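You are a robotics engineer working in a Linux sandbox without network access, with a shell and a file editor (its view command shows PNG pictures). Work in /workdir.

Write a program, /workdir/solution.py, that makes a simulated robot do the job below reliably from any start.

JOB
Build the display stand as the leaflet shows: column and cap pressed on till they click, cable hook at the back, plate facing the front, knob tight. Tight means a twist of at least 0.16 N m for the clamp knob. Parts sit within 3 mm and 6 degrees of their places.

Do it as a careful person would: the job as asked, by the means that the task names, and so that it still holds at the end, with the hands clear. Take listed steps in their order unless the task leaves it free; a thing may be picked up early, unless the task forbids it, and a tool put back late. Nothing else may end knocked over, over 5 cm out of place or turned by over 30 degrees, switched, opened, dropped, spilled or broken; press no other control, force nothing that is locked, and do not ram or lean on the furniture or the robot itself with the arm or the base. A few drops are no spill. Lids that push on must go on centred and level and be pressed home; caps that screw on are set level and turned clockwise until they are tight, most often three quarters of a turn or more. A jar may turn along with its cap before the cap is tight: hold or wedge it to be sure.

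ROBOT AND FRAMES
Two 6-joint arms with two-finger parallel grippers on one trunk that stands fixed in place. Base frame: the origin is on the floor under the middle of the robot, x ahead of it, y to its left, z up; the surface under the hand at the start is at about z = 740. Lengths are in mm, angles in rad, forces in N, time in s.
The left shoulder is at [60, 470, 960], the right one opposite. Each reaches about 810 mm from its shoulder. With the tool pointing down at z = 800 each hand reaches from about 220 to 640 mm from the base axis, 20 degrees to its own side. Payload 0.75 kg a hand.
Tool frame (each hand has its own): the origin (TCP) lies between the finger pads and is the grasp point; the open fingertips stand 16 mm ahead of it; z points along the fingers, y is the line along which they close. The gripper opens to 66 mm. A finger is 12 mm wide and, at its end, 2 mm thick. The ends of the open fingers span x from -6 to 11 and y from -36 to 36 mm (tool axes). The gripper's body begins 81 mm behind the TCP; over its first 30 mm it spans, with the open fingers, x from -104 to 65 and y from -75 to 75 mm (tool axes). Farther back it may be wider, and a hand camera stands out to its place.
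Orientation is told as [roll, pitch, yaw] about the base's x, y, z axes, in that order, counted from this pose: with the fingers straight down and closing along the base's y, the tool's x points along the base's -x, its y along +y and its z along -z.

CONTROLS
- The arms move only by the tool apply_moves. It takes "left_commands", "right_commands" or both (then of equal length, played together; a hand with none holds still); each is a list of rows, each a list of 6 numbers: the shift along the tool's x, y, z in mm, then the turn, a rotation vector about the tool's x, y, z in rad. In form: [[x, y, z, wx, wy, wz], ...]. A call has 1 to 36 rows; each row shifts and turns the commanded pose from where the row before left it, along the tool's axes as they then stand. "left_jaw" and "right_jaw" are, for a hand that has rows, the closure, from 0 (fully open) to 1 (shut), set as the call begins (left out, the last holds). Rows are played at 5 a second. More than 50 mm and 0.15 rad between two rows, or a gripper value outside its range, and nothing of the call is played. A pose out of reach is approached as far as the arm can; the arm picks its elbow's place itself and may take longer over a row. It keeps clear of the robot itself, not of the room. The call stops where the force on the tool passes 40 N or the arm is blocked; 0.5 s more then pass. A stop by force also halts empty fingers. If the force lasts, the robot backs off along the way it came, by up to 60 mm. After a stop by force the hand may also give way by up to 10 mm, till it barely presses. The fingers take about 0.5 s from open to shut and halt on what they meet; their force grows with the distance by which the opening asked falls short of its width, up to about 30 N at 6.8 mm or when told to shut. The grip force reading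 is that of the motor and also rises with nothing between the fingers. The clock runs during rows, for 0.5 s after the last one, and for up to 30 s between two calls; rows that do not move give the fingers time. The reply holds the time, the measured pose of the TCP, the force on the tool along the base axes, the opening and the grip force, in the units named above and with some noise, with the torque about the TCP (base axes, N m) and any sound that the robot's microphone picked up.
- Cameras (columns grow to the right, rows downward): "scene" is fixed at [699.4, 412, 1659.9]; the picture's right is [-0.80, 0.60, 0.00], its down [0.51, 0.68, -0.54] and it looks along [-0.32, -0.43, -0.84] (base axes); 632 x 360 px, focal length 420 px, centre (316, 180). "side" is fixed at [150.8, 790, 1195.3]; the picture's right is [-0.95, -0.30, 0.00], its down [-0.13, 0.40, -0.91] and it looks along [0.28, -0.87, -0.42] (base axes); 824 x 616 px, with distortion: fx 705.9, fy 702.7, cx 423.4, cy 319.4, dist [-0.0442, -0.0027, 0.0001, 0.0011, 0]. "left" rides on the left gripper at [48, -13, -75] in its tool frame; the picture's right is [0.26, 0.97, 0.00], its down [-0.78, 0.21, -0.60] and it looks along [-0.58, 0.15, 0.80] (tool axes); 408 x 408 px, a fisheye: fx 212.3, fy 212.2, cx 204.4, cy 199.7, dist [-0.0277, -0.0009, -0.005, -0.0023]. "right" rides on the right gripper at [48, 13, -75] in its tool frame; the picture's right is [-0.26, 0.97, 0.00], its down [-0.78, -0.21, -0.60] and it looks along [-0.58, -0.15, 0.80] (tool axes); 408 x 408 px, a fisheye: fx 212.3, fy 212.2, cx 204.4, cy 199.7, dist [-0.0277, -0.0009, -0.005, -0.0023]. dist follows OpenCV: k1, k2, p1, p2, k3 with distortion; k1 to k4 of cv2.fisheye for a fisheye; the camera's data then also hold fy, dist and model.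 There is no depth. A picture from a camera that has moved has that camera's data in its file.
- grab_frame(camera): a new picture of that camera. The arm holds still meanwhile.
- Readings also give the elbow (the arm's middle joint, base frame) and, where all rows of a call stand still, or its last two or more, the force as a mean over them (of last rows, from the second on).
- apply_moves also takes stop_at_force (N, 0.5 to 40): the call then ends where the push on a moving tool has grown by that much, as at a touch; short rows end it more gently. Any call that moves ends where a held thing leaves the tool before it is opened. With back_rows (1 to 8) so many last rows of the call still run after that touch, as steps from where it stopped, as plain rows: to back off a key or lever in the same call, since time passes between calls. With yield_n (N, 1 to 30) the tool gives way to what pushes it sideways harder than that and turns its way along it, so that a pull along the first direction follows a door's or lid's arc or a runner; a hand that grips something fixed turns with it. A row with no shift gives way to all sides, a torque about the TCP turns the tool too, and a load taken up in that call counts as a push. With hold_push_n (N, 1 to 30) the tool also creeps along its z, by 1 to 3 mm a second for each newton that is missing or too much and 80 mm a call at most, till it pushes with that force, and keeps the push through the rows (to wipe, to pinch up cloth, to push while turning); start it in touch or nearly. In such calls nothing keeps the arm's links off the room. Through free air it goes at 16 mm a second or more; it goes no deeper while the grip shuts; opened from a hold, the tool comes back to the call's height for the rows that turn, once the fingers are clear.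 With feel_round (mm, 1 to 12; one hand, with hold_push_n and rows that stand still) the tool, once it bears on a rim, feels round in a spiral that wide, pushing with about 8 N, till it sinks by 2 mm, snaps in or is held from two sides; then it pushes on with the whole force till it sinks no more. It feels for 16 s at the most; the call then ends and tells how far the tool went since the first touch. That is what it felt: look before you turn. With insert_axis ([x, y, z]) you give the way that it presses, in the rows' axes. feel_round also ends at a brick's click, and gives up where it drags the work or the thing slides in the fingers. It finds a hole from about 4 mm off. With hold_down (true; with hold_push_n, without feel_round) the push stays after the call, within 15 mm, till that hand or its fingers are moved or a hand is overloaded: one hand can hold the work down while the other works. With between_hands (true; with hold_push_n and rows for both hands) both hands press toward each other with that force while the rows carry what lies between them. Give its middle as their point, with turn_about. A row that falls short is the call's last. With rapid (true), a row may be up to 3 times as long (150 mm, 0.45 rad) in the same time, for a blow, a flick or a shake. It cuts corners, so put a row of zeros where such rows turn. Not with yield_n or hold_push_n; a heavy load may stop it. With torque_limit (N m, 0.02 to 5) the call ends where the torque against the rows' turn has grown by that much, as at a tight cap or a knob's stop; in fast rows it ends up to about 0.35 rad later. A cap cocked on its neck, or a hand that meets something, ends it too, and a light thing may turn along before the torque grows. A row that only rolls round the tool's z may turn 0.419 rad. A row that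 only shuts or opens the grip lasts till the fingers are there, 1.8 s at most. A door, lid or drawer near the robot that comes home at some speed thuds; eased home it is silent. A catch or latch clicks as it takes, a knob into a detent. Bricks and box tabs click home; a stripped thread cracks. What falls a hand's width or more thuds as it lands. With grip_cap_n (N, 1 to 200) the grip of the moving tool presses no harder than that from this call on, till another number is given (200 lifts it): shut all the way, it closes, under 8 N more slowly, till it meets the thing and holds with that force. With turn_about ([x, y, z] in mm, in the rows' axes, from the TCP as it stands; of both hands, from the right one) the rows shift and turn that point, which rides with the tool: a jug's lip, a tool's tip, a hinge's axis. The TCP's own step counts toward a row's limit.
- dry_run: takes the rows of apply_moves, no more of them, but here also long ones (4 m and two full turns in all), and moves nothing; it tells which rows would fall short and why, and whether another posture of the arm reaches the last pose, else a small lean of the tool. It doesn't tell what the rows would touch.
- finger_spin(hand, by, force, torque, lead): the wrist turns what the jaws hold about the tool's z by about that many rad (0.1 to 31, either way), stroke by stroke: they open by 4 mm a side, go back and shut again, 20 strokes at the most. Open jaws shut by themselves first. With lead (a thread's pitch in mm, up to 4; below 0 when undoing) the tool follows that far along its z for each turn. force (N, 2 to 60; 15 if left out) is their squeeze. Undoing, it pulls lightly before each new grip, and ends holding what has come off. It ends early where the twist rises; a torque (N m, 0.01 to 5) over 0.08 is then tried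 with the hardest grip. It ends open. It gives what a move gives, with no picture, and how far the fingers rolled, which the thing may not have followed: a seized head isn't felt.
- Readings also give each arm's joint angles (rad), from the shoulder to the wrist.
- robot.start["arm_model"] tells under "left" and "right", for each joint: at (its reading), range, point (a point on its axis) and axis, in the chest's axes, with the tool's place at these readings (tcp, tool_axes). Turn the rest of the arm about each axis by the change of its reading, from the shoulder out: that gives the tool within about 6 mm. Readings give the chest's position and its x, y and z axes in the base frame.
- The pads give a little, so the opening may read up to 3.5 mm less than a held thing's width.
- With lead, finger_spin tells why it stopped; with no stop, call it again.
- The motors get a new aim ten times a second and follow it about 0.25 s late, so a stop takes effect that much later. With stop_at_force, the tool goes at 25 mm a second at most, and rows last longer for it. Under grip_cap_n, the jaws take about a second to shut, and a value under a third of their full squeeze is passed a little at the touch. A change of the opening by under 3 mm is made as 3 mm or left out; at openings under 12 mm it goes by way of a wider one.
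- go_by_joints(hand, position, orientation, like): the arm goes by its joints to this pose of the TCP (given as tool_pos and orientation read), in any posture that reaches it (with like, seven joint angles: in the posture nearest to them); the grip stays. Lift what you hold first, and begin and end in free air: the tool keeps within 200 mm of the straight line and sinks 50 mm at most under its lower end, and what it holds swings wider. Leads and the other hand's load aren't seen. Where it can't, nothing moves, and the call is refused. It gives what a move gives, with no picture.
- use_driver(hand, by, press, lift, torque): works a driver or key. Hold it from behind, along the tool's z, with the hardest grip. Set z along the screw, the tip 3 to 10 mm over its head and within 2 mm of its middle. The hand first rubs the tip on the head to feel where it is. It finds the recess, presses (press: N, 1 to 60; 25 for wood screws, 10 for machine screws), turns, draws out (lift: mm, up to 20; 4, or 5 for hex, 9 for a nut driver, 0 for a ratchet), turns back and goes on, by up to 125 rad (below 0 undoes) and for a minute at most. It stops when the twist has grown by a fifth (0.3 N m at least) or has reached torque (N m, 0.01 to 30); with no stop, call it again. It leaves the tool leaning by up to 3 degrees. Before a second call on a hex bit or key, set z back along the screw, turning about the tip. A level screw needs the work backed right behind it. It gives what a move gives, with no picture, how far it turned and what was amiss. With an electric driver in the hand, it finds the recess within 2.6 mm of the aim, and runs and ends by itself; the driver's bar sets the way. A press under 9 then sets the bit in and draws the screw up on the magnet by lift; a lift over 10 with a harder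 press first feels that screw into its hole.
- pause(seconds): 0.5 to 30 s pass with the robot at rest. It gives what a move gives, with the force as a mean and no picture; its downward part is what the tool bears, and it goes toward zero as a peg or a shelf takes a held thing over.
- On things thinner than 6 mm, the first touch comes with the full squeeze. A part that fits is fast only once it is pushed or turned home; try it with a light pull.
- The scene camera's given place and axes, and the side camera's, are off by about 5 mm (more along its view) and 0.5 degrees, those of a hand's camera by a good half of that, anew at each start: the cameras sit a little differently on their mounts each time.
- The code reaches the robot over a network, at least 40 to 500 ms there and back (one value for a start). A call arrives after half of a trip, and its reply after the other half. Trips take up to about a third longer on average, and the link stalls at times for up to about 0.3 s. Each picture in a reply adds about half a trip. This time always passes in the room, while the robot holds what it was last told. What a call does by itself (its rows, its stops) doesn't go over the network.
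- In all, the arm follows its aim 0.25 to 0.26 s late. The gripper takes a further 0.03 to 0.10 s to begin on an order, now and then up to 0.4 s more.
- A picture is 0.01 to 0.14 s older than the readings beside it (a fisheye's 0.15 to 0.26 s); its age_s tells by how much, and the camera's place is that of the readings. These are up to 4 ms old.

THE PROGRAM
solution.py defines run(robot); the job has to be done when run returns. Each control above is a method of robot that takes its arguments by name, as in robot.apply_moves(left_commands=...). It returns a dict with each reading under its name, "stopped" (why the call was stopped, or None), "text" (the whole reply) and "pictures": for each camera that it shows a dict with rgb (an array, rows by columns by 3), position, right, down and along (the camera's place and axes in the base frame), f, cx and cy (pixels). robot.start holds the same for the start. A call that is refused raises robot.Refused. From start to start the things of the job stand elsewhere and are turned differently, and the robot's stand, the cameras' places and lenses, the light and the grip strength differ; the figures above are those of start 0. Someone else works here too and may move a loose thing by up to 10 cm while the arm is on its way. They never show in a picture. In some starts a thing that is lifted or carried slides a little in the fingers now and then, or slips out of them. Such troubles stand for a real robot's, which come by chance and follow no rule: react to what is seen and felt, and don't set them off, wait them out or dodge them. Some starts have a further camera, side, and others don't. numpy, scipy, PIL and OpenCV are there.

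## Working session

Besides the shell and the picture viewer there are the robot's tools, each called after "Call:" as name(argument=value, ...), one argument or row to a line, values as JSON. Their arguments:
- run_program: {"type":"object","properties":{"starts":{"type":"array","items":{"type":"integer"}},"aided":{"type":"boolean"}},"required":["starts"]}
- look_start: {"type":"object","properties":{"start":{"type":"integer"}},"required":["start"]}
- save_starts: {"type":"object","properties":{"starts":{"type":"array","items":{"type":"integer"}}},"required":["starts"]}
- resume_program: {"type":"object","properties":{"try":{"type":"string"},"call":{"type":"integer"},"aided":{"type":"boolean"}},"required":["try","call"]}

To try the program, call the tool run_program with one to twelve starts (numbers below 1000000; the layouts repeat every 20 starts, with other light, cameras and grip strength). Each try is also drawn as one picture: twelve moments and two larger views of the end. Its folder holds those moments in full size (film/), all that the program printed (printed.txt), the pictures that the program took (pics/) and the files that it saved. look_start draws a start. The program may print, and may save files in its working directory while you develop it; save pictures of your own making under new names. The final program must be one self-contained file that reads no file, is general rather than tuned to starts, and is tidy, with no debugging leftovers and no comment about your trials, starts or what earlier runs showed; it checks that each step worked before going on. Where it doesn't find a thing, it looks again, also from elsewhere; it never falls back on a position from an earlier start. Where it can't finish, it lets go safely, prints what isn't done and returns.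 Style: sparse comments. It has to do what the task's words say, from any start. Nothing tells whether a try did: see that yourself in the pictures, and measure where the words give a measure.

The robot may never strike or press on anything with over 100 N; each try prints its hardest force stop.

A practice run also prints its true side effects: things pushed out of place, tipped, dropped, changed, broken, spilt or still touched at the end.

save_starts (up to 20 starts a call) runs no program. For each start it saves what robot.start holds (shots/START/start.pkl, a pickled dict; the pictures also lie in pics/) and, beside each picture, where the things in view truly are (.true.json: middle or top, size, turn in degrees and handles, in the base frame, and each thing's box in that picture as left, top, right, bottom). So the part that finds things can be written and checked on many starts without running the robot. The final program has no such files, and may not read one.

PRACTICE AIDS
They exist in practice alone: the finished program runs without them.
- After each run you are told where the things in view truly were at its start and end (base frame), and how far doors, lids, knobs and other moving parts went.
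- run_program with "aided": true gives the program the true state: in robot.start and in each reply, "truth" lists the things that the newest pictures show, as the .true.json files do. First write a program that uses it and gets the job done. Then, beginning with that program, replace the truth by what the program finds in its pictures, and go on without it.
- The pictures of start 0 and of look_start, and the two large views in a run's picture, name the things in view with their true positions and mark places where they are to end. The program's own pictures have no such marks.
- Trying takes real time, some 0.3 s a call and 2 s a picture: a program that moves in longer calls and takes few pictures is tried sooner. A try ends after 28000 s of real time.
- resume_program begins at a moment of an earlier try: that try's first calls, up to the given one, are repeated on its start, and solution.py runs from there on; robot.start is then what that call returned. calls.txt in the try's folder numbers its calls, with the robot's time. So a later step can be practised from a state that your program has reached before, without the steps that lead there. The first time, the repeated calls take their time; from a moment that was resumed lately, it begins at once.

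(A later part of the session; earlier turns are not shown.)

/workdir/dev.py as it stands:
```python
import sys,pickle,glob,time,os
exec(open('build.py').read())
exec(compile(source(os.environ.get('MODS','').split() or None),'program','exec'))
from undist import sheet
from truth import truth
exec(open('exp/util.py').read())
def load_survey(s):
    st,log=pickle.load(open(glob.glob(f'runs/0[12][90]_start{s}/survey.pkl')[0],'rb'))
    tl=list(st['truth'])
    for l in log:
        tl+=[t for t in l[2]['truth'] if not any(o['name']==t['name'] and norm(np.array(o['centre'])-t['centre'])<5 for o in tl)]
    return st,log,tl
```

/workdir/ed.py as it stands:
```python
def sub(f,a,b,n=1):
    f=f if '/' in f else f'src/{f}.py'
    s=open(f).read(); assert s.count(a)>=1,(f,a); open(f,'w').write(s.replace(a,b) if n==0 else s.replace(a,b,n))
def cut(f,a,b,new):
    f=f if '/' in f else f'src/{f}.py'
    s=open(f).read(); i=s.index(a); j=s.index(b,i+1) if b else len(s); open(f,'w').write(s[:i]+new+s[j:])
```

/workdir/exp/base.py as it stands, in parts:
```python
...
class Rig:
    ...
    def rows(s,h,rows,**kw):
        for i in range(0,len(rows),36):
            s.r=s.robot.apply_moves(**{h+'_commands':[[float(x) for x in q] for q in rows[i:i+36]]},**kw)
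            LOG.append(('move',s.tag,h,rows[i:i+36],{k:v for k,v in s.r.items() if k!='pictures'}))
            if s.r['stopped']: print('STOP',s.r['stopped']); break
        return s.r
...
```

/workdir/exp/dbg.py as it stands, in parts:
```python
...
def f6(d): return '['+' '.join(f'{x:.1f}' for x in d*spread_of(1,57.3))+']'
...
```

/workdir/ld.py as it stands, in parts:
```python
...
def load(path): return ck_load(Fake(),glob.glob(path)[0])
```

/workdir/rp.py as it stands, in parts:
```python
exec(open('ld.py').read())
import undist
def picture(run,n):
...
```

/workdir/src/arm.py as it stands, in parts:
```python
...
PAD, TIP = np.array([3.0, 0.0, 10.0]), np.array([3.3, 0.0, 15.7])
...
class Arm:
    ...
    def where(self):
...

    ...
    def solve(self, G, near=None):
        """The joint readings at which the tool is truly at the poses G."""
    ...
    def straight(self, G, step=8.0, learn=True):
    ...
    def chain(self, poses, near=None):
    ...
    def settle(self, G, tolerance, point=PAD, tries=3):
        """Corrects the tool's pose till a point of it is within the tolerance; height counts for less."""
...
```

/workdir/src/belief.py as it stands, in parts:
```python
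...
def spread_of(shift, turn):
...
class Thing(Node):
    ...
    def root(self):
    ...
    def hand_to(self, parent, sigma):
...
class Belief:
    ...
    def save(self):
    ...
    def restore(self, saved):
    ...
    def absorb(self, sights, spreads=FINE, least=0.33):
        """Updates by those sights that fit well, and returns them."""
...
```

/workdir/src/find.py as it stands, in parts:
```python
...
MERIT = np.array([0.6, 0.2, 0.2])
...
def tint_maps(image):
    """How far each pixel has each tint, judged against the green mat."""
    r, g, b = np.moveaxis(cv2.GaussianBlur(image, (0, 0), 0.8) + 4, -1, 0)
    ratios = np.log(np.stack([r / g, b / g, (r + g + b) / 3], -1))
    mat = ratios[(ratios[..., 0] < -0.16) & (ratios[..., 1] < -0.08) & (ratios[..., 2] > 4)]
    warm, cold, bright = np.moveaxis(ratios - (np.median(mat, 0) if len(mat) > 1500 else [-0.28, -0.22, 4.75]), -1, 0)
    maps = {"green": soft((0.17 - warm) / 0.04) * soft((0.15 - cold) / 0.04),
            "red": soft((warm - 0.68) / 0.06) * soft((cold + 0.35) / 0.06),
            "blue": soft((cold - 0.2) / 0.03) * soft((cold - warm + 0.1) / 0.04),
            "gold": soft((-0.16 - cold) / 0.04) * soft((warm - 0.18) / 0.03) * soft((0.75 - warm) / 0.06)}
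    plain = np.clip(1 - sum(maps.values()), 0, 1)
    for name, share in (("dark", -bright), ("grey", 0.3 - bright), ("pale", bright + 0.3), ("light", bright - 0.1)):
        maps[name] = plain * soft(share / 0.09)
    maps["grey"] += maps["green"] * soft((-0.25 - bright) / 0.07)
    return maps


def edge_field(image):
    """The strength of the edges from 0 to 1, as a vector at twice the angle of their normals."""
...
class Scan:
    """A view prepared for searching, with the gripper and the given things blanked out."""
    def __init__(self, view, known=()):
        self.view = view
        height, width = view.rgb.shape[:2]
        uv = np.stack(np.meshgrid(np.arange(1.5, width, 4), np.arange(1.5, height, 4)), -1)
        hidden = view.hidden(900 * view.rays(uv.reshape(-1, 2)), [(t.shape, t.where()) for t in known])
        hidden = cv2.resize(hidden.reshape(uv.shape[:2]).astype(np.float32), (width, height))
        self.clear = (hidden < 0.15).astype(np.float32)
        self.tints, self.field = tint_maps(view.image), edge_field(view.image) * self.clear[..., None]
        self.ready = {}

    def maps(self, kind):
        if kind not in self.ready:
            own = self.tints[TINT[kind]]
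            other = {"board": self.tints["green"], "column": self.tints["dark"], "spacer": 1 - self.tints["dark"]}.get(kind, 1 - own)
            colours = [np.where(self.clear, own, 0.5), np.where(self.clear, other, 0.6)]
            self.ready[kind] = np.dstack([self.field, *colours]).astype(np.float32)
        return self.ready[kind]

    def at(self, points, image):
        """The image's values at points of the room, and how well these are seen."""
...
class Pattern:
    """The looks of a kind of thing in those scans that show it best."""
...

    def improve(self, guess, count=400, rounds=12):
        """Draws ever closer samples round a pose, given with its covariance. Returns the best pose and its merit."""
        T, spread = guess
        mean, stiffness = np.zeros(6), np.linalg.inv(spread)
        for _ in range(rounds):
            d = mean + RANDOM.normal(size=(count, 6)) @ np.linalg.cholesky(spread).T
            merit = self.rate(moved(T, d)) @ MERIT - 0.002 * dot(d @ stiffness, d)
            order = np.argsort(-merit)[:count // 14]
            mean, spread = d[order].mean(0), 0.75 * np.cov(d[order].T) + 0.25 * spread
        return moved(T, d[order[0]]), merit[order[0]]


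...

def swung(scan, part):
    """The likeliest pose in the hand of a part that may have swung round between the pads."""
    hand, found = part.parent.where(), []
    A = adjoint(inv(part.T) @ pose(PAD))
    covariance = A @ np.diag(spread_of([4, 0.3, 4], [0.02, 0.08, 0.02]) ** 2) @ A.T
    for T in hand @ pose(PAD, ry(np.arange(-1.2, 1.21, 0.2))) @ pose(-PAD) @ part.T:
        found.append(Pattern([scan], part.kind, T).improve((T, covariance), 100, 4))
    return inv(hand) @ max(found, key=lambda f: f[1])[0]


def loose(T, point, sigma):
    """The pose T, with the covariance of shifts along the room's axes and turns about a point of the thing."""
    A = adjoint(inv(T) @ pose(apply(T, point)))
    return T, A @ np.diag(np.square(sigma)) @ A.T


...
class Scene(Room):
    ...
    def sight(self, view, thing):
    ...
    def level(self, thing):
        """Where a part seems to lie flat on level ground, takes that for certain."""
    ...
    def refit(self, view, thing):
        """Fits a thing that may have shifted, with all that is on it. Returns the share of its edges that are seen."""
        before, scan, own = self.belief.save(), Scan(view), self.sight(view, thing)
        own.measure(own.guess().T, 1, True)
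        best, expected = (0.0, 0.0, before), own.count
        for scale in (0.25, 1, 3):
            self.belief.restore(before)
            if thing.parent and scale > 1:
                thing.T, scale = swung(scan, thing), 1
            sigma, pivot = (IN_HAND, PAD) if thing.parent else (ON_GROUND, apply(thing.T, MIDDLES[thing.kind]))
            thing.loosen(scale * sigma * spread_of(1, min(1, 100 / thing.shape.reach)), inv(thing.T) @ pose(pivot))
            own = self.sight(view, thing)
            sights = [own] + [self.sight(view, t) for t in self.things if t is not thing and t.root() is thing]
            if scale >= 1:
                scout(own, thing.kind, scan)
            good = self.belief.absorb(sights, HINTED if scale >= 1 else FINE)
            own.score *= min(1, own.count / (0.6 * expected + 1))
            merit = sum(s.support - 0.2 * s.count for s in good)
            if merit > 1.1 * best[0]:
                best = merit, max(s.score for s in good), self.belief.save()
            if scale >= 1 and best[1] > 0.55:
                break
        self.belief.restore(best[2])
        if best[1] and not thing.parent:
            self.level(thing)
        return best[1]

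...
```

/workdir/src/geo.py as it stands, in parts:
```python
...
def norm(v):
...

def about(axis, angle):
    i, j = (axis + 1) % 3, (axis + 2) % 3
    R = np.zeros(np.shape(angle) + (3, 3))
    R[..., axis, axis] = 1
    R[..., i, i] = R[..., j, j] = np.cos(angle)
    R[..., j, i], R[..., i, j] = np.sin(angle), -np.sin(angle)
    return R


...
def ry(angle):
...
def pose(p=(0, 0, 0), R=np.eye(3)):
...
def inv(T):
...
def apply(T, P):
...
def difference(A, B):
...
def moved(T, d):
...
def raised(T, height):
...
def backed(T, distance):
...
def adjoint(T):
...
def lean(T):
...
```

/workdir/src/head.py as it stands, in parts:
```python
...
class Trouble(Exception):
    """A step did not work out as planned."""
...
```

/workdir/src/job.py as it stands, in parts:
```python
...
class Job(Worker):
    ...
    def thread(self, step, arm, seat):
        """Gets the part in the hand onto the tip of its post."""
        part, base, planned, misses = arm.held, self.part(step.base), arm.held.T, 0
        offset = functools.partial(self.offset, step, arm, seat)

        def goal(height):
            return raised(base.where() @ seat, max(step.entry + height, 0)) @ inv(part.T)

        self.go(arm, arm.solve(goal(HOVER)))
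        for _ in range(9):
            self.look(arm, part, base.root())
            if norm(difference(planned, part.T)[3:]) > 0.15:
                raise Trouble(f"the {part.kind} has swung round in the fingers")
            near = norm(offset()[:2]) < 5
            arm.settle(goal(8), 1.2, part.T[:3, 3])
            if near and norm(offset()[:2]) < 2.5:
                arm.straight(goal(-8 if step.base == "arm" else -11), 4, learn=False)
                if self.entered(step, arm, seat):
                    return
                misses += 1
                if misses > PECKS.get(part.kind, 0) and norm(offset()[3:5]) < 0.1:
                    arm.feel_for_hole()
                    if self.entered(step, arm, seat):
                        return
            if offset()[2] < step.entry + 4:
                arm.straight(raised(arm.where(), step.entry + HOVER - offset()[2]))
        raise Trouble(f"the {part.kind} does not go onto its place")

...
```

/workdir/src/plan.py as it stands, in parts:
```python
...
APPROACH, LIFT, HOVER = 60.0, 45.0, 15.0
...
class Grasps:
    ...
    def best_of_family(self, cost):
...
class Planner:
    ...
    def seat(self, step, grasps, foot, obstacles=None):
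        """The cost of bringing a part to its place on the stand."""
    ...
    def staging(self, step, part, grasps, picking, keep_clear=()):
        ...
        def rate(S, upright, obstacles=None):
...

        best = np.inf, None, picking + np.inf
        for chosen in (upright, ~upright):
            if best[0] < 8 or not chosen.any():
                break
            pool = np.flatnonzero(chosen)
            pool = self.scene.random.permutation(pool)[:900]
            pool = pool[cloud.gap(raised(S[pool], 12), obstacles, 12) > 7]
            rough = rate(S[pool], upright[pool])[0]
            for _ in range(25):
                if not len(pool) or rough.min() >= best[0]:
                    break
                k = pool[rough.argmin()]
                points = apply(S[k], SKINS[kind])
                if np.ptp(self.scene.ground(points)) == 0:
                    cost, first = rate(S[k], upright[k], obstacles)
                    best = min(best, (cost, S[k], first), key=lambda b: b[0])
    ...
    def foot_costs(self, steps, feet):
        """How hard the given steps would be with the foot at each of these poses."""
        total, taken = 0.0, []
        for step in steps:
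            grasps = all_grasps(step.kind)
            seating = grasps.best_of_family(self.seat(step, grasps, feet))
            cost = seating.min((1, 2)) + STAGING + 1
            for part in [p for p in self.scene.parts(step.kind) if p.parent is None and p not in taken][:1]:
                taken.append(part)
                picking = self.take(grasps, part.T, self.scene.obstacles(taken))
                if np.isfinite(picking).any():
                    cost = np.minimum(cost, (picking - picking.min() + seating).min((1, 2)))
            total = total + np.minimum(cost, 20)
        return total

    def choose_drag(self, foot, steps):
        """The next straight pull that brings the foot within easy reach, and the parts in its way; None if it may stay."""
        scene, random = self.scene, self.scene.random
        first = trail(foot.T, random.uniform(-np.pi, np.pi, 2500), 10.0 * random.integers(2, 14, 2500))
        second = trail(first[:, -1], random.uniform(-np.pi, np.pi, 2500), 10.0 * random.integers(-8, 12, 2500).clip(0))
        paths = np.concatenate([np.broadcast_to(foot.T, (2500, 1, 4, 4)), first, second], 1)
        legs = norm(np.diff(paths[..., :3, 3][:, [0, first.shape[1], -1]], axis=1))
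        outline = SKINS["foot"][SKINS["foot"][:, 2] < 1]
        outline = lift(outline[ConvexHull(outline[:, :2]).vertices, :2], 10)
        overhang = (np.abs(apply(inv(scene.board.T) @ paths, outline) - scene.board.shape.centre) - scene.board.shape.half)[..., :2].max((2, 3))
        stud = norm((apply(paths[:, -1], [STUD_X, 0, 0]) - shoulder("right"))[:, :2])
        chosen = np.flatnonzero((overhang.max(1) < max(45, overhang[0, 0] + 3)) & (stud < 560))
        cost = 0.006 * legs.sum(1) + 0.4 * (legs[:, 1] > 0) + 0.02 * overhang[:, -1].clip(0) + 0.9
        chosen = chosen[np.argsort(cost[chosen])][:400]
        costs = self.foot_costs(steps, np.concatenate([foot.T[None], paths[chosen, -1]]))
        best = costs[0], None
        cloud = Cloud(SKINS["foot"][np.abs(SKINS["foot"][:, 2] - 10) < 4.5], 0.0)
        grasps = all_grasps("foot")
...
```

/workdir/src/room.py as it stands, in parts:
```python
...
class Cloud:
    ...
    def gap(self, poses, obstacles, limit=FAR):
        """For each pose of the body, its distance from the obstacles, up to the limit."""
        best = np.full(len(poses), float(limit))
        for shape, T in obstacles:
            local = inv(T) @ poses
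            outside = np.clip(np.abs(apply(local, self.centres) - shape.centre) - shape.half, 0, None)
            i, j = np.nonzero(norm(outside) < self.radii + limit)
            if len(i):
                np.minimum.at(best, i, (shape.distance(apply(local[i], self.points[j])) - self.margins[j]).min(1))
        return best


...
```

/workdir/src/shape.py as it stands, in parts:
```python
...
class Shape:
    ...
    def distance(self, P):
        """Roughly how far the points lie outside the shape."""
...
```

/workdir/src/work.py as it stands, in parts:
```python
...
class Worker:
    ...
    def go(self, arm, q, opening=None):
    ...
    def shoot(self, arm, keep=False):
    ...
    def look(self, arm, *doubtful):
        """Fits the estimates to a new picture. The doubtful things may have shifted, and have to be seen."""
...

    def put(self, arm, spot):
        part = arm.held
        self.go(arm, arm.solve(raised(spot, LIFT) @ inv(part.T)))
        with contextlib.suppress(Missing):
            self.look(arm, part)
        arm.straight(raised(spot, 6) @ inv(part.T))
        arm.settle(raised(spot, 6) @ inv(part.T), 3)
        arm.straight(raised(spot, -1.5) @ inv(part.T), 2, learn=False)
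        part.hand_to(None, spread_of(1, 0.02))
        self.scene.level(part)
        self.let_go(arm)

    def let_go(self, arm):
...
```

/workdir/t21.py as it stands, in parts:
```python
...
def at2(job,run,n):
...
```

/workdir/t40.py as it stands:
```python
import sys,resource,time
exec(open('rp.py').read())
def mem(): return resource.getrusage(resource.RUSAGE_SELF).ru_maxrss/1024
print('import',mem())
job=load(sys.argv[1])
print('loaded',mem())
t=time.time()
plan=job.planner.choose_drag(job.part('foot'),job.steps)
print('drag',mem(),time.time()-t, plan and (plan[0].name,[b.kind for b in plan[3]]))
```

```bash
cd /workdir; cat ed.py; cat t26.py; cat t13.py; /usr/bin/time -v python3 t26.py 20 2>&1 | grep -E "Maximum res|Elapsed|missing|ok" | head
```

```text
def sub(f,a,b,n=1):
    f=f if '/' in f else f'src/{f}.py'
    s=open(f).read(); assert s.count(a)>=1,(f,a); open(f,'w').write(s.replace(a,b) if n==0 else s.replace(a,b,n))
def cut(f,a,b,new):
    f=f if '/' in f else f'src/{f}.py'
    s=open(f).read(); i=s.index(a); j=s.index(b,i+1) if b else len(s); open(f,'w').write(s[:i]+new+s[j:])
import os; os.environ['OPENBLAS_NUM_THREADS']='1'
exec(open('dev.py').read()); cv2.setNumThreads(1)
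def survey(s):
    st,log,tl=load_survey(s)
    class Rb: start=st; Refused=KeyError
    job=Job(Rb); A={a.name:a for a in job.arms}; V=[]
    for i in (3,2,4,5,6,0,8,7,9,10,11,1):
        h,m,g=log[i]
        for a in A.values(): a.note(m)
        Rb.grab_frame=lambda camera:dict(g,text='')
        if job.scene.anchor(job.shoot(A[h],bool(V))): V.append(job.views[-1])
    return job,V,true_things(tl)
if __name__=='__main__':
  for s in map(int,sys.argv[1:]):
    t0=time.time(); job,V,TT=survey(s); sc=job.scene
    m=[sc.find(k,V,usual_rests) for k in SEARCH_ORDER]
    B=[U for n,U,t in TT if n=='board'][0]; out=[]
    for t in sc.things[1:]:
        T=B@inv(sc.board.T)@t.T
        e=min((norm(apply(T,t.shape.centre)-apply(U,t.shape.centre)),tl) for n,U,tl in TT+[(t.kind,pose(),0)] if n==t.kind)
        if e[0]>3 or t.kind=='cap': out.append(f'{t.kind}:{e[0]:.1f}/t{e[1]}')
    print(s,len(V),m,' '.join(out),f'{time.time()-t0:.0f}s',flush=True)
import os; os.environ['OPENBLAS_NUM_THREADS']='1'
exec(open('t11.py').read().replace("if __name__=='__main__'","if 0"))
st=pickle.load(open('shots/0/start.pkl','rb'))
class Sim(Job):
    def __init__(s,n,shift=None):
        class Rb: start=st; Refused=KeyError
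        super().__init__(Rb); sc=s.scene; s.out=[]; s.extra=[]
        L=pickle.load(open(f'lay/{n}.pkl','rb')); sc.board.T=L[0][1]
        for k,T in L[1:]: sc.things.append(Thing(s.belief,k,T,np.zeros(6)))
        sc.furnish(); s.check=os.environ.get('ROUTE')
        for a in s.arms:
            s.jump(a,posture(a,*PARK)); a.straight=lambda G,*x,a=a,**k: s.jump(a,a.chain(line(a.where(),G))[-1])
    def jump(s,arm,q): arm.angles=q; arm.reading=forward(arm.name,q)
    def go(s,arm,q,opening=None):
        for a,g,o in ((arm.partner,posture(arm.partner,*PARK),None),(arm,q,opening)):
            if s.check and norm(a.q-g)>0.1:
                try: s.scene.route(a,g,hand_cloud(max(o or 0,a.width),a.held))
                except Trouble:
                    s.fail=(a,a.q,g,o,a.width)
                    if s.check=='stop': raise KeyboardInterrupt
                    raise
            s.jump(a,g)
        if opening is not None: arm.width=opening
    def pick(s,arm,part,tool,width):
        G=part.T@tool; s.go(arm,arm.solve(backed(G,APPROACH)),min(width+SLACK,OPEN)); s.jump(arm,arm.solve(raised(G,LIFT),arm.q))
        s.out.append(f'{part.kind[:4]}:{arm.name[0]}t{np.degrees(tilt(G)):.0f}e{arm.solve(G)[2]:.1f}')
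        part.parent=arm; part.T=inv(tool); arm.held=part; arm.width=arm.held_width=width-1.5; s.planner.tried=[]; s.mishaps=0
    def put(s,arm,S):
        p=arm.held; s.go(arm,arm.solve(raised(S,LIFT)@inv(p.T))); s.jump(arm,arm.solve(S@inv(p.T),arm.q)); p.parent=None; p.T=S; s.let_go(arm); s.extra.append((p.kind,S)); s.out.append('PUT')
    def rake(s,arm,part,tool,pull):
        s.out.append(f'RAKE:{arm.name[0]}t{np.degrees(tilt(part.T@tool)):.0f}e{arm.solve(part.T@tool)[2]:.1f} {pull.round()}'); part.T=pose(pull)@part.T; s.extra.append((part.kind,part.T))
    def drag(s,arm,foot,tool,path):
        m=path[-1][:3,3]-path[0][:3,3]
        s.out.append(f'DRAG:{arm.name[0]}{norm(m):.0f}dir{np.degrees(wrap(np.arctan2(m[1],m[0])-heading(foot.T))):.0f}t{np.degrees(tilt(tool)):.0f}')
        foot.T=path[-1]; s.extra.append(('foot',foot.T))
    def install(s,step,arm,seat,low):
        p,base=arm.held,s.part(step.base); G=raised(base.where()@seat,step.entry+HOVER)@inv(p.T); s.go(arm,arm.solve(G))
        s.out[-1]+=f'>{s.planner.choose_seat(step,arm)[0]:.1f}t{np.degrees(tilt(G)):.0f}e{arm.q[2]:.1f}l{low:.0f}'
        s.jump(arm,arm.solve(raised(base.where()@seat,low)@inv(p.T),arm.q))
        step.part,p.parent,arm.held=p,base,None; p.rest_at(step.rest); s.let_go(arm)
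    def let_go(s,arm):
        arm.held=None; arm.width=min(arm.width+SLACK+2,OPEN); s.scene.withdraw(arm)
    def secure(s,step):
        arm,q=s.planner.choose_view(step.part); s.go(arm,q,OPEN); return True
    def recover(s,t): s.out.append(f'[{t}]'); s.mishaps+=1
    def find_again(s,t): raise Defeat('unreachable '+t.kind)
def sim(n,job=None):
    job=job or Sim(n); t0=time.time(); import io
    with contextlib.redirect_stdout(io.StringIO()):
        try: job.build()
        except Defeat as e: job.out.append(f'DEFEAT {e}')
    print(n,' '.join(job.out),f'({time.time()-t0:.0f}s)',flush=True)
    return draw(pickle.load(open(f'lay/{n}.pkl','rb')),str(n),job.extra)
if __name__=='__main__':
    for s in map(int,sys.argv[1:]): cv2.imwrite(f'pics/plan{s:02d}.png',sim(s))
```

```bash
cd /workdir; cp -r src old/src_0220; python3 - <<'E'
from ed import *
sub('geo','''def about(axis, angle):''','''def batched(function, rows, size=40):
    return np.concatenate([function(rows[i:i + size]) for i in range(0, len(rows), size)] or [np.zeros(0)])


def about(axis, angle):''')
sub('plan','rough = rate(S[pool], upright[pool])[0]','rough = batched(lambda some: rate(S[some], upright[some])[0], pool)')
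sub('plan','seating = grasps.best_of_family(self.seat(step, grasps, feet))','seating = batched(lambda some: grasps.best_of_family(self.seat(step, grasps, some)), feet)')
cut('plan','        overhang = (np.abs(','        stud = ','''        board = scene.board.shape
        overhang = batched(lambda some: (np.abs(apply(some, outline) - board.centre) - board.half)[..., :2].max((2, 3)),
                           inv(scene.board.T) @ paths)
''')
sub('find','''        self.tints, self.field = tint_maps(view.image), edge_field(view.image) * self.clear[..., None]
        self.ready = {}

    def maps(self, kind):
        if kind not in self.ready:
''','''        self.tints, self.field = tint_maps(view.image), edge_field(view.image) * self.clear[..., None]
        self.ready = {}

    def maps(self, kind):
        if kind not in self.ready:
''')
sub('find','''            self.ready[kind] = np.dstack([self.field, *colours]).astype(np.float32)''','''            self.ready = {kind: np.dstack([self.field, *colours]).astype(np.float32)}''')
sub('find','''    warm, cold, bright = np.moveaxis(ratios - (np.median(mat, 0) if len(mat) > 1500 else [-0.28, -0.22, 4.75]), -1, 0)''','''    mat = np.median(mat, 0) if len(mat) > 1500 else np.float32([-0.28, -0.22, 4.75])
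    warm, cold, bright = np.moveaxis(ratios - mat, -1, 0)''')
cut('find','def swung(','def loose(','''def slipped(scan, part):
    """The likeliest pose in the hand of a part that may have swung round or slid between the pads."""
    hand, found = part.parent.where(), []
    A = adjoint(inv(part.T) @ pose(PAD))
    covariance = A @ np.diag(spread_of([7, 0.3, 7], [0.02, 0.08, 0.02]) ** 2) @ A.T
    for T in hand @ pose(PAD, ry(np.arange(-1.2, 1.21, 0.2))) @ pose(-PAD) @ part.T:
        pattern = Pattern([scan], part.kind, T)
        T, merit = pattern.improve((T, covariance), 200, 5)
        if part.kind == "column":
            lengthwise = backed(T, np.arange(-100, 100, 0.7))
            T, merit = pattern.improve((lengthwise[(pattern.rate(lengthwise) @ MERIT).argmax()], covariance / 9), 100, 3)
        found.append((T, merit))
    return inv(hand) @ max(found, key=lambda f: f[1])[0]


''')
sub('find','swung(scan, thing)','slipped(scan, thing)')
E
cat > t42.py <<'E'
exec(open('t21.py').read().split("if __name__")[0])
import time
job=load('runs/028_start38/ck_0060_column.pkl')
for a in job.arms: a.adrift=False
arm=at2(job,'028_start38',63)
job.robot.__dict__['grab_frame']=(lambda f:lambda camera:dict(f(camera),text=''))(job.robot.grab_frame)
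part=arm.held
view=job.shoot(arm)
job.belief.absorb([job.scene.sight(view,t) for t in job.scene.things if t is not part])
s=job.belief.save()
for i in range(6):
    job.belief.restore(s); t=time.time()
    r=job.scene.refit(view,part); print(round(r,2),apply(part.where(),[0,0,100]),np.degrees(lean(part.where())),time.time()-t)
E
python3 t42.py; python3 t40.py runs/028_start33/ck_0026_column.pkl
cat >> t26.py <<'E'
  import resource; print('peak MB',resource.getrusage(resource.RUSAGE_SELF).ru_maxrss/1024)
E
cat >> t13.py <<'E'
    import resource; print('peak MB',resource.getrusage(resource.RUSAGE_SELF).ru_maxrss/1024)
E
python3 t26.py 20 & python3 t13.py 14; wait
```

```text
0.49 [331.42 -10.77 915.87] 21.910197654504483 1.1963577270507812
0.48 [331.15 -10.89 915.72] 21.72583425489357 0.9991204738616943
0.75 [340.49  -2.11 864.39] 8.18388383659591 0.9692795276641846
0.75 [340.36  -2.34 865.58] 8.522588958503944 0.9361026287078857
0.71 [340.17  -2.63 866.89] 8.892311031195591 1.386866569519043
0.49 [332.17 -10.24 917.09] 22.860938271244756 1.0736870765686035
import 101.046875
loaded 114.7421875
drag 909.0 19.41941738128662 ('right', [])
20 12 [[], [], []] cap:0.5/t0 42s
peak MB 335.8828125
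14 clip:rt14e1.0 PUT DRAG:r80dir-63t45 DRAG:r110dir24t38 colu:lt24e0.7 PUT colu:rt30e1.4>0.1t30e0.9l0 boot:lt22e0.9 PUT boot:rt38e1.6>0.5t38e1.1l78 clip:rt0e1.5 PUT clip:rt38e1.6>0.3t38e1.1l59 spac:lt52e1.4>0.4t52e0.7l18 spac:lt53e1.2>0.4t52e0.7l0 arm:rt15e1.9>0.1t15e0.7l0 wash:rt11e1.0>0.0t9e1.0l0 plat:rt18e1.0>0.0t16e1.1l0 cap:lt52e1.6>0.4t52e0.8l0 knob:rt0e1.3>0.9t1e0.7l0 (64s)
peak MB 889.00390625
```

```bash
cd /workdir; python3 - <<'E'
from ed import *
sub('find','pattern.improve((T, covariance), 200, 5)','pattern.improve((T, covariance), 500, 6)')
sub('find','for scale in (0.25, 1, 3):','for scale in (0.25, 1, 3, 2.5):')
sub('room','''            if len(i):
                np.minimum.at(best, i, (shape.distance(apply(local[i], self.points[j])) - self.margins[j]).min(1))
''','''            gaps = batched(lambda k: (shape.distance(apply(local[i[k]], self.points[j[k]])) - self.margins[j[k]]).min(1),
                           np.arange(len(i)), 1000)
            np.minimum.at(best, i, gaps)
''')
E
python3 t42.py; python3 t40.py runs/028_start33/ck_0026_column.pkl;python3 t26.py 20 & python3 t13.py 14; wait
```

```text
0.74 [340.31  -2.28 865.58] 8.537898922290157 2.288769006729126
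0.76 [340.38  -1.98 864.68] 8.282515100889702 1.2698588371276855
0.48 [331.67 -10.41 914.03] 21.453389997393952 2.111475706100464
0.71 [340.16  -2.52 866.62] 8.822651583932302 1.222348690032959
0.7 [340.1   -2.46 866.83] 8.886085669343974 2.0428013801574707
0.49 [332.28 -10.19 916.4 ] 22.658870136096695 1.9363453388214111
import 101.33984375
loaded 114.953125
drag 208.06640625 11.29558539390564 ('right', [])
20 12 [[], [], []] cap:0.5/t0 29s
peak MB 337.40234375
14 clip:rt14e1.0 PUT DRAG:r80dir-63t45 DRAG:r110dir24t38 colu:lt24e0.7 PUT colu:rt30e1.4>0.1t30e0.9l0 boot:lt22e0.9 PUT boot:rt38e1.6>0.5t38e1.1l78 clip:rt0e1.5 PUT clip:rt38e1.6>0.3t38e1.1l59 spac:lt52e1.4>0.4t52e0.7l18 spac:lt53e1.2>0.4t52e0.7l0 arm:rt15e1.9>0.1t15e0.7l0 wash:rt11e1.0>0.0t9e1.0l0 plat:rt18e1.0>0.0t16e1.1l0 cap:lt52e1.6>0.4t52e0.8l0 knob:rt0e1.3>0.9t1e0.7l0 (40s)
peak MB 182.046875
```

```bash
cd /workdir; python3 - <<'E'
from ed import *
sub('find','''    """The likeliest pose in the hand of a part that may have swung round or slid between the pads."""''','''    """Yields the likeliest poses in the hand of a part that may have swung round or slid between the pads."""''')
sub('find','''    return inv(hand) @ max(found, key=lambda f: f[1])[0]
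''','''    for T, _ in sorted(found, key=lambda f: -f[1])[:4]:
        yield inv(hand) @ T
''')
sub('find','''        for scale in (0.25, 1, 3, 2.5):
            self.belief.restore(before)
            if thing.parent and scale > 1:
                thing.T, scale = slipped(scan, thing), 1
''','''        further = ((T, 1) for T in slipped(scan, thing, thing.T)) if thing.parent else [(thing.T, 3)]
        for T, scale in itertools.chain([(thing.T, 0.25), (thing.T, 1)], further):
            self.belief.restore(before)
            thing.T = T
''')
sub('find','def slipped(scan, part):','def slipped(scan, part, before):')
sub('find','A = adjoint(inv(part.T) @ pose(PAD))\n    covariance','A = adjoint(inv(before) @ pose(PAD))\n    covariance')
sub('find','@ pose(-PAD) @ part.T:','@ pose(-PAD) @ before:')
sub('find','(T, covariance), 500, 6)','(T, covariance), 300, 6)')
E
python3 t42.py;python3 t42.py; sed -n '/def refit/,/return best/p' src/find.py
```

```text
0.49 [332.59  -9.85 915.47] 22.55364325481825 0.9860281944274902
0.73 [340.25  -2.43 866.19] 8.69555357679973 0.7032439708709717
0.49 [332.85  -9.63 914.89] 22.510828401932752 1.0021581649780273
0.49 [331.72 -10.6  914.83] 21.69596023398231 1.011047601699829
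0.48 [330.96 -11.15 915.67] 21.579190662404667 1.0002131462097168
0.71 [340.13  -2.5  866.73] 8.852285903234803 0.7153375148773193
0.49 [332.59  -9.85 915.47] 22.55364325481825 1.0239894390106201
0.73 [340.25  -2.43 866.19] 8.69555357679973 0.7506468296051025
0.49 [332.85  -9.63 914.89] 22.510828401932752 1.1726200580596924
0.49 [331.72 -10.6  914.83] 21.69596023398231 1.072307825088501
0.48 [330.96 -11.15 915.67] 21.579190662404667 1.0416631698608398
0.71 [340.13  -2.5  866.73] 8.852285903234803 0.728994607925415
    def refit(self, view, thing):
        """Fits a thing that may have shifted, with all that is on it. Returns the share of its edges that are seen."""
        before, scan, own = self.belief.save(), Scan(view), self.sight(view, thing)
        own.measure(own.guess().T, 1, True)
        best, expected = (0.0, 0.0, before), own.count
        further = ((T, 1) for T in slipped(scan, thing, thing.T)) if thing.parent else [(thing.T, 3)]
        for T, scale in itertools.chain([(thing.T, 0.25), (thing.T, 1)], further):
            self.belief.restore(before)
            thing.T = T
            sigma, pivot = (IN_HAND, PAD) if thing.parent else (ON_GROUND, apply(thing.T, MIDDLES[thing.kind]))
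            thing.loosen(scale * sigma * spread_of(1, min(1, 100 / thing.shape.reach)), inv(thing.T) @ pose(pivot))
            own = self.sight(view, thing)
            sights = [own] + [self.sight(view, t) for t in self.things if t is not thing and t.root() is thing]
            if scale >= 1:
                scout(own, thing.kind, scan)
            good = self.belief.absorb(sights, HINTED if scale >= 1 else FINE)
            own.score *= min(1, own.count / (0.6 * expected + 1))
            merit = sum(s.support - 0.2 * s.count for s in good)
            if merit > 1.1 * best[0]:
                best = merit, max(s.score for s in good), self.belief.save()
            if scale >= 1 and best[1] > 0.55:
                break
        self.belief.restore(best[2])
        if best[1] and not thing.parent:
            self.level(thing)
        return best[1]
```

```bash
cd /workdir; cat > t43.py <<'E'
exec(open('t42.py').read().split("for i in range(6)")[0])
scan=Scan(view); before=part.T; hand=arm.where()
A = adjoint(inv(before) @ pose(PAD))
covariance = A @ np.diag(spread_of([7, 0.3, 7], [0.02, 0.08, 0.02]) ** 2) @ A.T
def rel(W): return f6(difference(pose(PAD),inv(hand)@W@inv(before)@pose(PAD)))
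for rep in range(2):
  for a in np.arange(-0.4,0.61,0.2):
    T=hand @ pose(PAD, ry(a)) @ pose(-PAD) @ before
    pattern = Pattern([scan], part.kind, T)
    T1, m1 = pattern.improve((T, covariance), 300, 6)
    lengthwise = backed(T1, np.arange(-100, 100, 0.7))
    T2, m2 = pattern.improve((lengthwise[(pattern.rate(lengthwise) @ MERIT).argmax()], covariance / 9), 100, 3)
    print(round(a,1),rel(T1),round(m1,3),pattern.rate(T1[None]),rel(T2),round(m2,3),pattern.rate(T2[None]))
E
python3 t43.py
```

```text
-0.4 [11.8 0.1 14.3 -0.1 -17.6 0.4] 0.333 [[0.09 0.88 0.6 ]] [32.8 0.3 26.4 -0.2 -17.3 0.5] 0.364 [[0.14 0.82 0.6 ]]
-0.2 [12.1 -0.0 6.0 0.0 -5.6 -1.3] 0.34 [[0.11 0.83 0.6 ]] [36.0 -0.6 11.2 0.1 -5.6 -1.2] 0.376 [[0.16 0.79 0.6 ]]
0.0 [6.4 -0.3 -13.7 -1.3 7.6 -0.0] 0.377 [[0.24 0.66 0.6 ]] [46.2 -0.1 -13.7 -1.2 7.4 -0.1] 0.447 [[0.3  0.74 0.6 ]]
0.2 [-5.8 -0.1 -4.7 -0.2 17.7 0.3] 0.389 [[0.22 0.72 0.6 ]] [-5.3 -0.2 -5.4 -0.3 17.9 0.2] 0.397 [[0.23 0.71 0.6 ]]
0.4 [-7.4 -0.6 -9.4 -0.3 20.4 2.1] 0.402 [[0.26 0.74 0.6 ]] [-7.1 -0.6 -9.8 -0.4 20.3 2.1] 0.425 [[0.26 0.73 0.6 ]]
0.6 [-4.9 -0.2 -12.8 -0.0 21.7 2.2] 0.389 [[0.25 0.75 0.6 ]] [-7.6 -0.3 -12.2 -0.2 22.2 2.5] 0.423 [[0.26 0.74 0.6 ]]
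-0.4 [12.3 0.1 13.2 -0.4 -16.1 0.0] 0.33 [[0.09 0.88 0.6 ]] [34.9 0.2 23.4 -0.4 -15.7 -0.1] 0.365 [[0.15 0.8  0.6 ]]
-0.2 [11.4 -0.0 3.4 -0.0 -2.9 -1.5] 0.34 [[0.11 0.84 0.6 ]] [34.9 -0.6 8.8 0.0 -3.7 -1.4] 0.377 [[0.17 0.79 0.6 ]]
0.0 [5.1 -0.4 7.1 0.7 7.4 0.2] 0.364 [[0.15 0.82 0.6 ]] [5.1 -0.4 7.4 0.7 7.5 0.3] 0.376 [[0.15 0.83 0.6 ]]
0.2 [-3.8 -0.2 -5.5 -0.0 17.2 0.1] 0.386 [[0.22 0.7  0.6 ]] [-5.3 -0.3 -4.6 -0.0 17.2 0.1] 0.398 [[0.23 0.7  0.6 ]]
0.4 [-1.5 -0.3 -9.8 -1.9 18.6 1.8] 0.397 [[0.25 0.72 0.6 ]] [-1.9 -0.3 -9.5 -2.1 18.7 1.9] 0.418 [[0.26 0.72 0.6 ]]
0.6 [-7.0 -0.4 -10.2 -0.8 21.1 2.2] 0.39 [[0.25 0.75 0.6 ]] [-7.5 -0.5 -10.1 -1.1 20.9 2.3] 0.425 [[0.26 0.75 0.6 ]]
```

```bash
cd /workdir; cat > t43.py <<'E'
exec(open('t42.py').read().split("for i in range(6)")[0])
scan=Scan(view); before=part.T; hand=arm.where()
A = adjoint(inv(before) @ pose(PAD))
def rel(W): return difference(pose(PAD),inv(hand)@W@inv(before)@pose(PAD))
for name,mix,sig,count,rounds in (('base',[.6,.2,.2],7,300,6),('edge',[.6,0,0],7,300,6),('edge10',[.6,0,0],10,600,5),('edge1.2',[1.2,0,0],8,600,5),('edge1.2c',[1.2,0.1,0.1],8,1000,4)):
  covariance = A @ np.diag(spread_of([sig, 0.3, sig], [0.01, 0.08, 0.01]) ** 2) @ A.T
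  MERIT=np.array(mix); ranks=[]; t=time.time()
  for rep in range(10):
    F=[]
    for a in np.arange(-1.2,1.21,0.2):
      T=hand @ pose(PAD, ry(a)) @ pose(-PAD) @ before
      pattern = Pattern([scan], part.kind, T)
      T1, m1 = pattern.improve((T, covariance), count, rounds)
      lengthwise = backed(T1, np.arange(-100, 100, 0.7))
      T2, m2 = pattern.improve((lengthwise[(pattern.rate(lengthwise) @ MERIT).argmax()], covariance / 9), 100, 3)
      F.append((m2,norm(apply(T2,[0,0,100])-[340.4,-2.2,865])<6))
    F.sort(reverse=True); ranks.append(next((i for i,f in enumerate(F) if f[1]),-1))
  print(name,ranks,(time.time()-t)/10)
E
python3 t43.py
```

```text
base [-1, 0, 0, 0, -1, 0, -1, 0, 0, -1] 0.5776853322982788
edge [0, 0, 0, 0, 0, 0, 0, 0, 0, 0] 0.5531518697738648
edge10 [0, 0, 0, 0, 0, 0, 0, 1, 0, 0] 0.6551399230957031
edge1.2 [0, 0, 0, 0, 0, 0, 1, 0, 0, 0] 0.6006200075149536
edge1.2c [0, 0, 0, 0, 0, 0, 0, 0, 0, 0] 0.5998109102249145
```

```bash
cd /workdir; python3 - <<'E'
from ed import *
sub('find','def improve(self, guess, count=400, rounds=12):','def improve(self, guess, count=400, rounds=12, mix=MERIT):')
sub('find','merit = self.rate(moved(T, d)) @ MERIT - 0.002','merit = self.rate(moved(T, d)) @ mix - 0.002')
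cut('find','def slipped(','def loose(','''def slipped(scan, part, before):
    """The likeliest poses in the hand of a part that may have swung round or slid between the pads."""
    hand, found = part.parent.where(), []
    A = adjoint(inv(before) @ pose(PAD))
    covariance = A @ np.diag(spread_of([7, 0.3, 7], [0.01, 0.08, 0.01]) ** 2) @ A.T
    mix = MERIT * [1, 0, 0] if part.kind == "column" else MERIT
    for T in hand @ pose(PAD, ry(np.arange(-1.2, 1.21, 0.2))) @ pose(-PAD) @ before:
        pattern = Pattern([scan], part.kind, T)
        T, merit = pattern.improve((T, covariance), 300, 6, mix)
        if part.kind == "column":
            lengthwise = backed(T, np.arange(-100, 100, 0.7))
            T = lengthwise[(pattern.rate(lengthwise) @ mix).argmax()]
            T, merit = pattern.improve((T, covariance / 9), 100, 3, mix)
        found.append((T, merit))
    yield from (inv(hand) @ T for T, _ in sorted(found, key=lambda f: -f[1])[:3])


''')
cut('work','    def put(self, arm, spot):','    def let_go(','''    def check_hold(self, arm, planned, *doubtful):
        self.look(arm, arm.held, *doubtful)
        if norm(difference(planned, arm.held.T) * spread_of(0.7, 100)) > 16:
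            raise Trouble(f"the {arm.held.kind} has shifted in the fingers")

    def put(self, arm, spot):
        part = arm.held
        self.go(arm, arm.solve(raised(spot, LIFT) @ inv(part.T)))
        with contextlib.suppress(Missing if self.mishaps > 1 else ()):
            self.check_hold(arm, part.T)
        arm.straight(raised(spot, 6) @ inv(part.T))
        if arm.settle(raised(spot, 6) @ inv(part.T), 3) > 10 + 5 * self.mishaps:
            raise Trouble(f"the {part.kind} did not come down where it should")
        arm.straight(raised(spot, -1.5) @ inv(part.T), 2, learn=False)
        part.hand_to(None, spread_of(1, 0.02))
        self.scene.level(part)
        self.let_go(arm)

''')
sub('job','''            self.look(arm, part, base.root())
            if norm(difference(planned, part.T)[3:]) > 0.15:
                raise Trouble(f"the {part.kind} has swung round in the fingers")
''','''            self.check_hold(arm, planned, base.root())
''')
E
python3 t42.py; python3 -c "
import contextlib
with contextlib.suppress(()):
    print('ok')
try:
  with contextlib.suppress(()): raise KeyError
except KeyError: print('raised')"; python3 --version
```

```text
0.75 [340.45  -2.04 864.49] 8.22757867005997 0.6683895587921143
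0.75 [340.47  -2.12 864.53] 8.22889769944198 0.6588802337646484
0.74 [340.29  -2.28 865.73] 8.578596141863624 0.639845609664917
0.76 [340.4   -2.02 864.65] 8.2788799279829 0.636218786239624
0.75 [340.48  -2.11 864.54] 8.232742999048623 0.6633436679840088
0.74 [340.3  -2.3 865.7] 8.558984754179663 0.6323661804199219
ok
raised
Python 3.13.15
```

```bash
cd /workdir; cat src/parts.py; cat build.py; python3 build.py; wc solution.py; awk 'length>120{print FILENAME":"FNR": "$0}' src/{head,geo,shape,parts,view,belief,arm,room,find,plan,work,job}.py; python3 -m pyflakes solution.py 2>&1 | head
```

```text
# The parts, in mm: each has its origin at the bottom of its bore or stub, and x toward the stand's front

FOOT_TOP, STUB_TOP, COLUMN_LENGTH, STUD_X, STUD_TOP, CAP_PLUG, CAP_TOP = 14.0, 56.0, 200.0, 70.0, 79.0, 7.8, 17.7
# In how many turns about its upright axis a part looks the same
TURNS = {"foot": 1, "column": 4, "boot": 4, "clip": 1, "spacer": 4, "arm": 1, "washer": 12, "plate": 1, "cap": 4,
         "knob": 12}
REVERSIBLE = ("spacer", "washer")


def disc(r):
    return square(2 * r, r), r


def sleeve(width, height, r=4.5, taper=0.0):
    s = Shape()
    s.prism(square(width, r), r, 0, height, taper=taper, bore=(square(37.5, 0.5), 0.5))
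    return s


def make_shapes():
    s = {name: Shape() for name in ("column", "washer", "plate", "cap", "knob")}
    s["board"] = Shape(3.0)
    s["board"].prism(rect(-150.2, 150.2, -320.4, 320.4, 13), 13, -8, 0, fillet=1.0, rims=(0.3, 1), sides=0)
    s["foot"] = Shape(2.0)
    s["foot"].prism(np.array([[119.5, -78.3], [119.5, 78.3], [-9.4, 49.4], [-9.4, -49.4]]), 25.5, 0, FOOT_TOP,
                    fillet=3.0, rims=(0.4, 1))
    s["foot"].prism(square(28.7, 0.3), 0.3, FOOT_TOP, 48.2, fillet=0.1, rims=(0.5, 0))
    s["foot"].prism(square(28.7, 0.3), 0.3, 48.2, STUB_TOP, taper=1.75, fillet=0.1, rims=(0, 1))
    bore = square(29.3, 0.5), 0.5
    s["column"].prism(square(36, 4), 4, 0, COLUMN_LENGTH, fillet=0.3, bore=bore)
    s["column"].rim(square(36, 4), 4, 12, 1, 0, 0, 1, painted=True)
    s["boot"] = sleeve(56.4, 19.8, taper=5.0)
    s["clip"] = sleeve(47, 14)
    s["clip"].wire(lift([[-23.5, -12], [-42, -12], [-47.4, -6.4], [-47.4, 6.4], [-42, 12], [-32, 12]], 7), 2.8)
    s["spacer"] = sleeve(45, 35, 4.2)
    s["arm"] = sleeve(49, 34.2)
    s["arm"].prism(rect(22, STUD_X, -13, 13, 0.1), 0.1, 0, 34.2, sides=0)
    s["arm"].prism(square(26, 13) + [STUD_X, 0], 13, 0, 34.2)
    s["arm"].prism(square(7.2, 3.6) + [STUD_X, 0], 3.6, 34.2, STUD_TOP, rims=(0, 1))
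    s["washer"].prism(*disc(12.9), 0, 5, bore=disc(4.3))
    s["plate"].prism(*disc(12.9), 0, 26.2, bore=disc(4.1))
    s["plate"].prism(rect(7, 46, -7, 7, 0.5), 0.5, 0, 26.2, sides=0)
    s["plate"].prism(square(92, 9), 9, 45, 48.2, frame=pose([0, 0, 13.2], ry(np.pi / 2)), fillet=0.5)
    s["cap"].prism(square(25.8, 1), 1, 0, 1.3, taper=-1.3, fillet=0.1, rims=(0.5, 0), sides=0)
    s["cap"].prism(square(28.4, 1), 1, 1.3, CAP_PLUG, fillet=0.1, rims=(0.5, 0))
    s["cap"].prism(square(37, 4.2), 4.2, CAP_PLUG, 15.7, fillet=0.1)
    s["cap"].prism(square(37, 4.2), 4.2, 15.7, CAP_TOP, taper=2, fillet=0.1, rims=(0, 0.6), sides=0)
    s["knob"].prism(*disc(15.7), 5, 17, bore=disc(3.9))
    s["knob"].prism(*disc(9), 0, 5, bore=disc(3.9), rims=(0.3, 0), sides=0)
    return {name: shape.done() for name, shape in s.items()}


def make_finger():
    """One finger, with y counted from its gripping face."""
    s = Shape()
    s.solid([[7.6, 0, 16], [-1.1, 0, 15.4], [7.6, 1.5, 16], [-1.1, 1.5, 15.4], [10.1, 3.95, 12], [-25.1, 6.9, -52],
             [19.5, 6, -40], [19.5, 26, -40], [-22, 7.5, -60], [-22, 26, -60], [20, 8, -60], [20, 26, -60]])
    s.solid([[x, y, z] for y in (7.5, 26.5) for x, z in ((19, -40), (26, -46), (29.5, -52), (28, -58), (19, -62))])
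    s.box(-18, 21, 8, 26.5, -81, -60)
    return s.done()


def make_gripper():
    s = Shape()
    for box in ((-22, 24, -75, 75, -100, -78), (36, 66, -28, 28, -98, -70),
                (-104, -58, -22, 22, -135, -92), (-60, -20, -15, 15, -135, -105),
                (-25, 30, -30, 30, -160, -100), (-25, 25, -25, 25, -220, -160)):
        s.box(*box)
    return s.done()


def finger_edges(width):
    s = Shape(1.0)
    s.corners = [FINGER.points]
    for side in (1, -1):
        for a, b, n1, n2, weight in (([7.6, 0.05, 16], [-1.1, 0, 15.4], [0, -1, 0], [0, 0, 1], 2),
                                     ([-1.75, 0.37, 12], [-25.1, 6.9, -52], [0, -1, 0.1], [-1, 0, 0.3], 1),
                                     ([10.1, 3.95, 12], [17.5, 20.1, -25], [1, 0, 0.2], [0, 1, 0.3], 1)):
            flip, shift = np.array([1, side, 1]), np.array([0, width / 2, 0])
            s.edge((a + shift) * flip, (b + shift) * flip, n1 * flip, n2 * flip, weight=weight)
    return s.done()


def block(*box):
    s = Shape()
    s.box(*box)
    return s.done()


def inner_middle(shape):
    points = shape.centre + shape.half * np.random.default_rng(0).uniform(-1, 1, (20000, 3))
    return points[shape.distance(points) < 0].mean(0)


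def ways_to_lie(kind):
    """The poses in which a part can lie on level ground, with its middle over the origin; the upright one first."""
    planes, middle = planes_of(SHAPES[kind].points), MIDDLES[kind]
    found = {}
    for plane in planes[np.argsort(planes[:, 2])]:
        down, height = plane[:3], -plane @ np.r_[middle, 1]
        R = Rotation.align_vectors([-UP], [down])[0].as_matrix()
        around = middle + (rz(np.arange(8) * np.pi / 4) @ [2, 0, -height]) @ R
        if (around @ planes[:, :3].T + planes[:, 3]).max() < 0.02:
            key = tuple(down.round(1) + 0.0) if TURNS[kind] == 1 else round(down[2], 1)
            found.setdefault(key, pose(height * UP, R) @ pose(-middle))
    return [T for T in found.values() if T[2, 2] > -0.9 or kind not in REVERSIBLE]


SHAPES = make_shapes()
MIDDLES = {kind: inner_middle(shape) for kind, shape in SHAPES.items()}
RESTS = {kind: ways_to_lie(kind)[:1 if kind in ("foot", "washer") else None] for kind in TURNS}
FINGER, GRIPPER = make_finger(), make_gripper()


import os,sys
ORDER='head geo shape parts view belief arm room find plan work job'.split()
def source(mods=None):
    return ''.join(open(f'/workdir/src/{m}.py').read() for m in (mods or ORDER) if os.path.exists(f'/workdir/src/{m}.py'))
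if __name__=='__main__' and sys.argv[0].endswith('build.py'):
    s=source()+''.join('\n\n'+open(f'/workdir/exp/{e}.py').read() for e in sys.argv[1:])
    compile(s,'solution.py','exec'); open('/workdir/solution.py','w').write(s.rstrip()+'\n')
  2460  14103 114973 solution.py
src/arm.py:206:         self.call("apply_moves", **{self.name + "_commands": [[0] * 6] * 2}, hold_push_n=4, feel_round=3.5, insert_axis=down)
src/room.py:28:             gaps = batched(lambda k: (shape.distance(apply(local[i[k]], self.points[j[k]])) - self.margins[j[k]]).min(1),
src/find.py:63:             other = {"board": self.tints["green"], "column": self.tints["dark"], "spacer": 1 - self.tints["dark"]}.get(kind, 1 - own)
src/find.py:202:     s.solid([[x - back, y, z] for y in (-half_width, half_width) for back, z in ((0, -8), (175, 262), (330, 262), (330, -8))])
src/find.py:220:         self.board = Thing(belief, "board", pose([470, -60, BOARD_TOP], rz(np.pi)), spread_of([70, 70, 0.3], [0.001, 0.001, 0.06]))
src/find.py:250:             flat = pose(lift(middle[:2], under[0] + apply(rest, MIDDLES[thing.kind])[2]), turn.as_matrix()) @ pose(-middle) @ thing.T
src/find.py:354:         """Adds a part near the pose T and fits it to the views. Returns it, and the share of its edges that they show."""
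src/find.py:372:             rough = [self.polish(scans, kind, T, 0.6, 1) for rest in rests(kind) for T in self.guesses(scans, kind, rest, 5 + count)]
src/plan.py:48:         return np.stack([cost[..., self.family == f].min(-1) for f in range(self.family.max() + 1)], -1)[..., self.family]
src/plan.py:78:     """The place of one part on the stand: on a post of its base, whose tip it meets at the height entry over its seat."""
src/plan.py:112:             ("clip", "column", (0, 0, 19.8), COLUMN_LENGTH, 145), ("spacer", "column", (0, 0, 33.8), COLUMN_LENGTH, 130),
src/plan.py:115:             ("cap", "column", (0, 0, COLUMN_LENGTH - CAP_PLUG), COLUMN_LENGTH, 0), ("knob", "arm", (STUD_X, 0, 65.4), STUD_TOP, 0)):
src/plan.py:308:         return cost, spot @ turns_of(step.kind)[self.take(grasps, spot, self.scene.obstacles())[self.arms.index(arm)].argmin()]
src/plan.py:326:         """The next straight pull that brings the foot within easy reach, and the parts in its way; None if it may stay."""
src/plan.py:349:             hits = [(gap < min(7, gap[0] - 1)).any() for gap in (cloud.gap(paths[k], [o], 10) for o in scene.fixtures + [(t.shape, t.T) for t in parts])]
src/plan.py:356:                 pulling = self.costs(grasps, tools, tilt(grasps.tool) < 1.1, scene.obstacles([foot] + blockers)) + grasps.cost
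src/work.py:63:                 if np.isfinite(strain(q)) and scene.gap(arm, q[None], hand_cloud(OPEN, arm.held), scene.obstacles()) > 20:
src/work.py:149:             if k >= len(poses) - 2 or force > 30 or arm.exert(G, [force * unit((G[:3, 3] - here) * [1, 1, 0])] * 2, PAD):
src/job.py:214:         poses = [raised(step.rest, height) @ pose(R=rz(turn)) for height in np.arange(0, step.entry, 1.5) for turn in turns]
src/job.py:335:         tools = [aim([46.6, 0, 52], yaw, slant) @ pose(-PAD) for yaw in (np.pi / 2, -np.pi / 2) for slant in np.arange(-0.4, 0.7, 0.1)]
python3.13: No module named pyflakes
```

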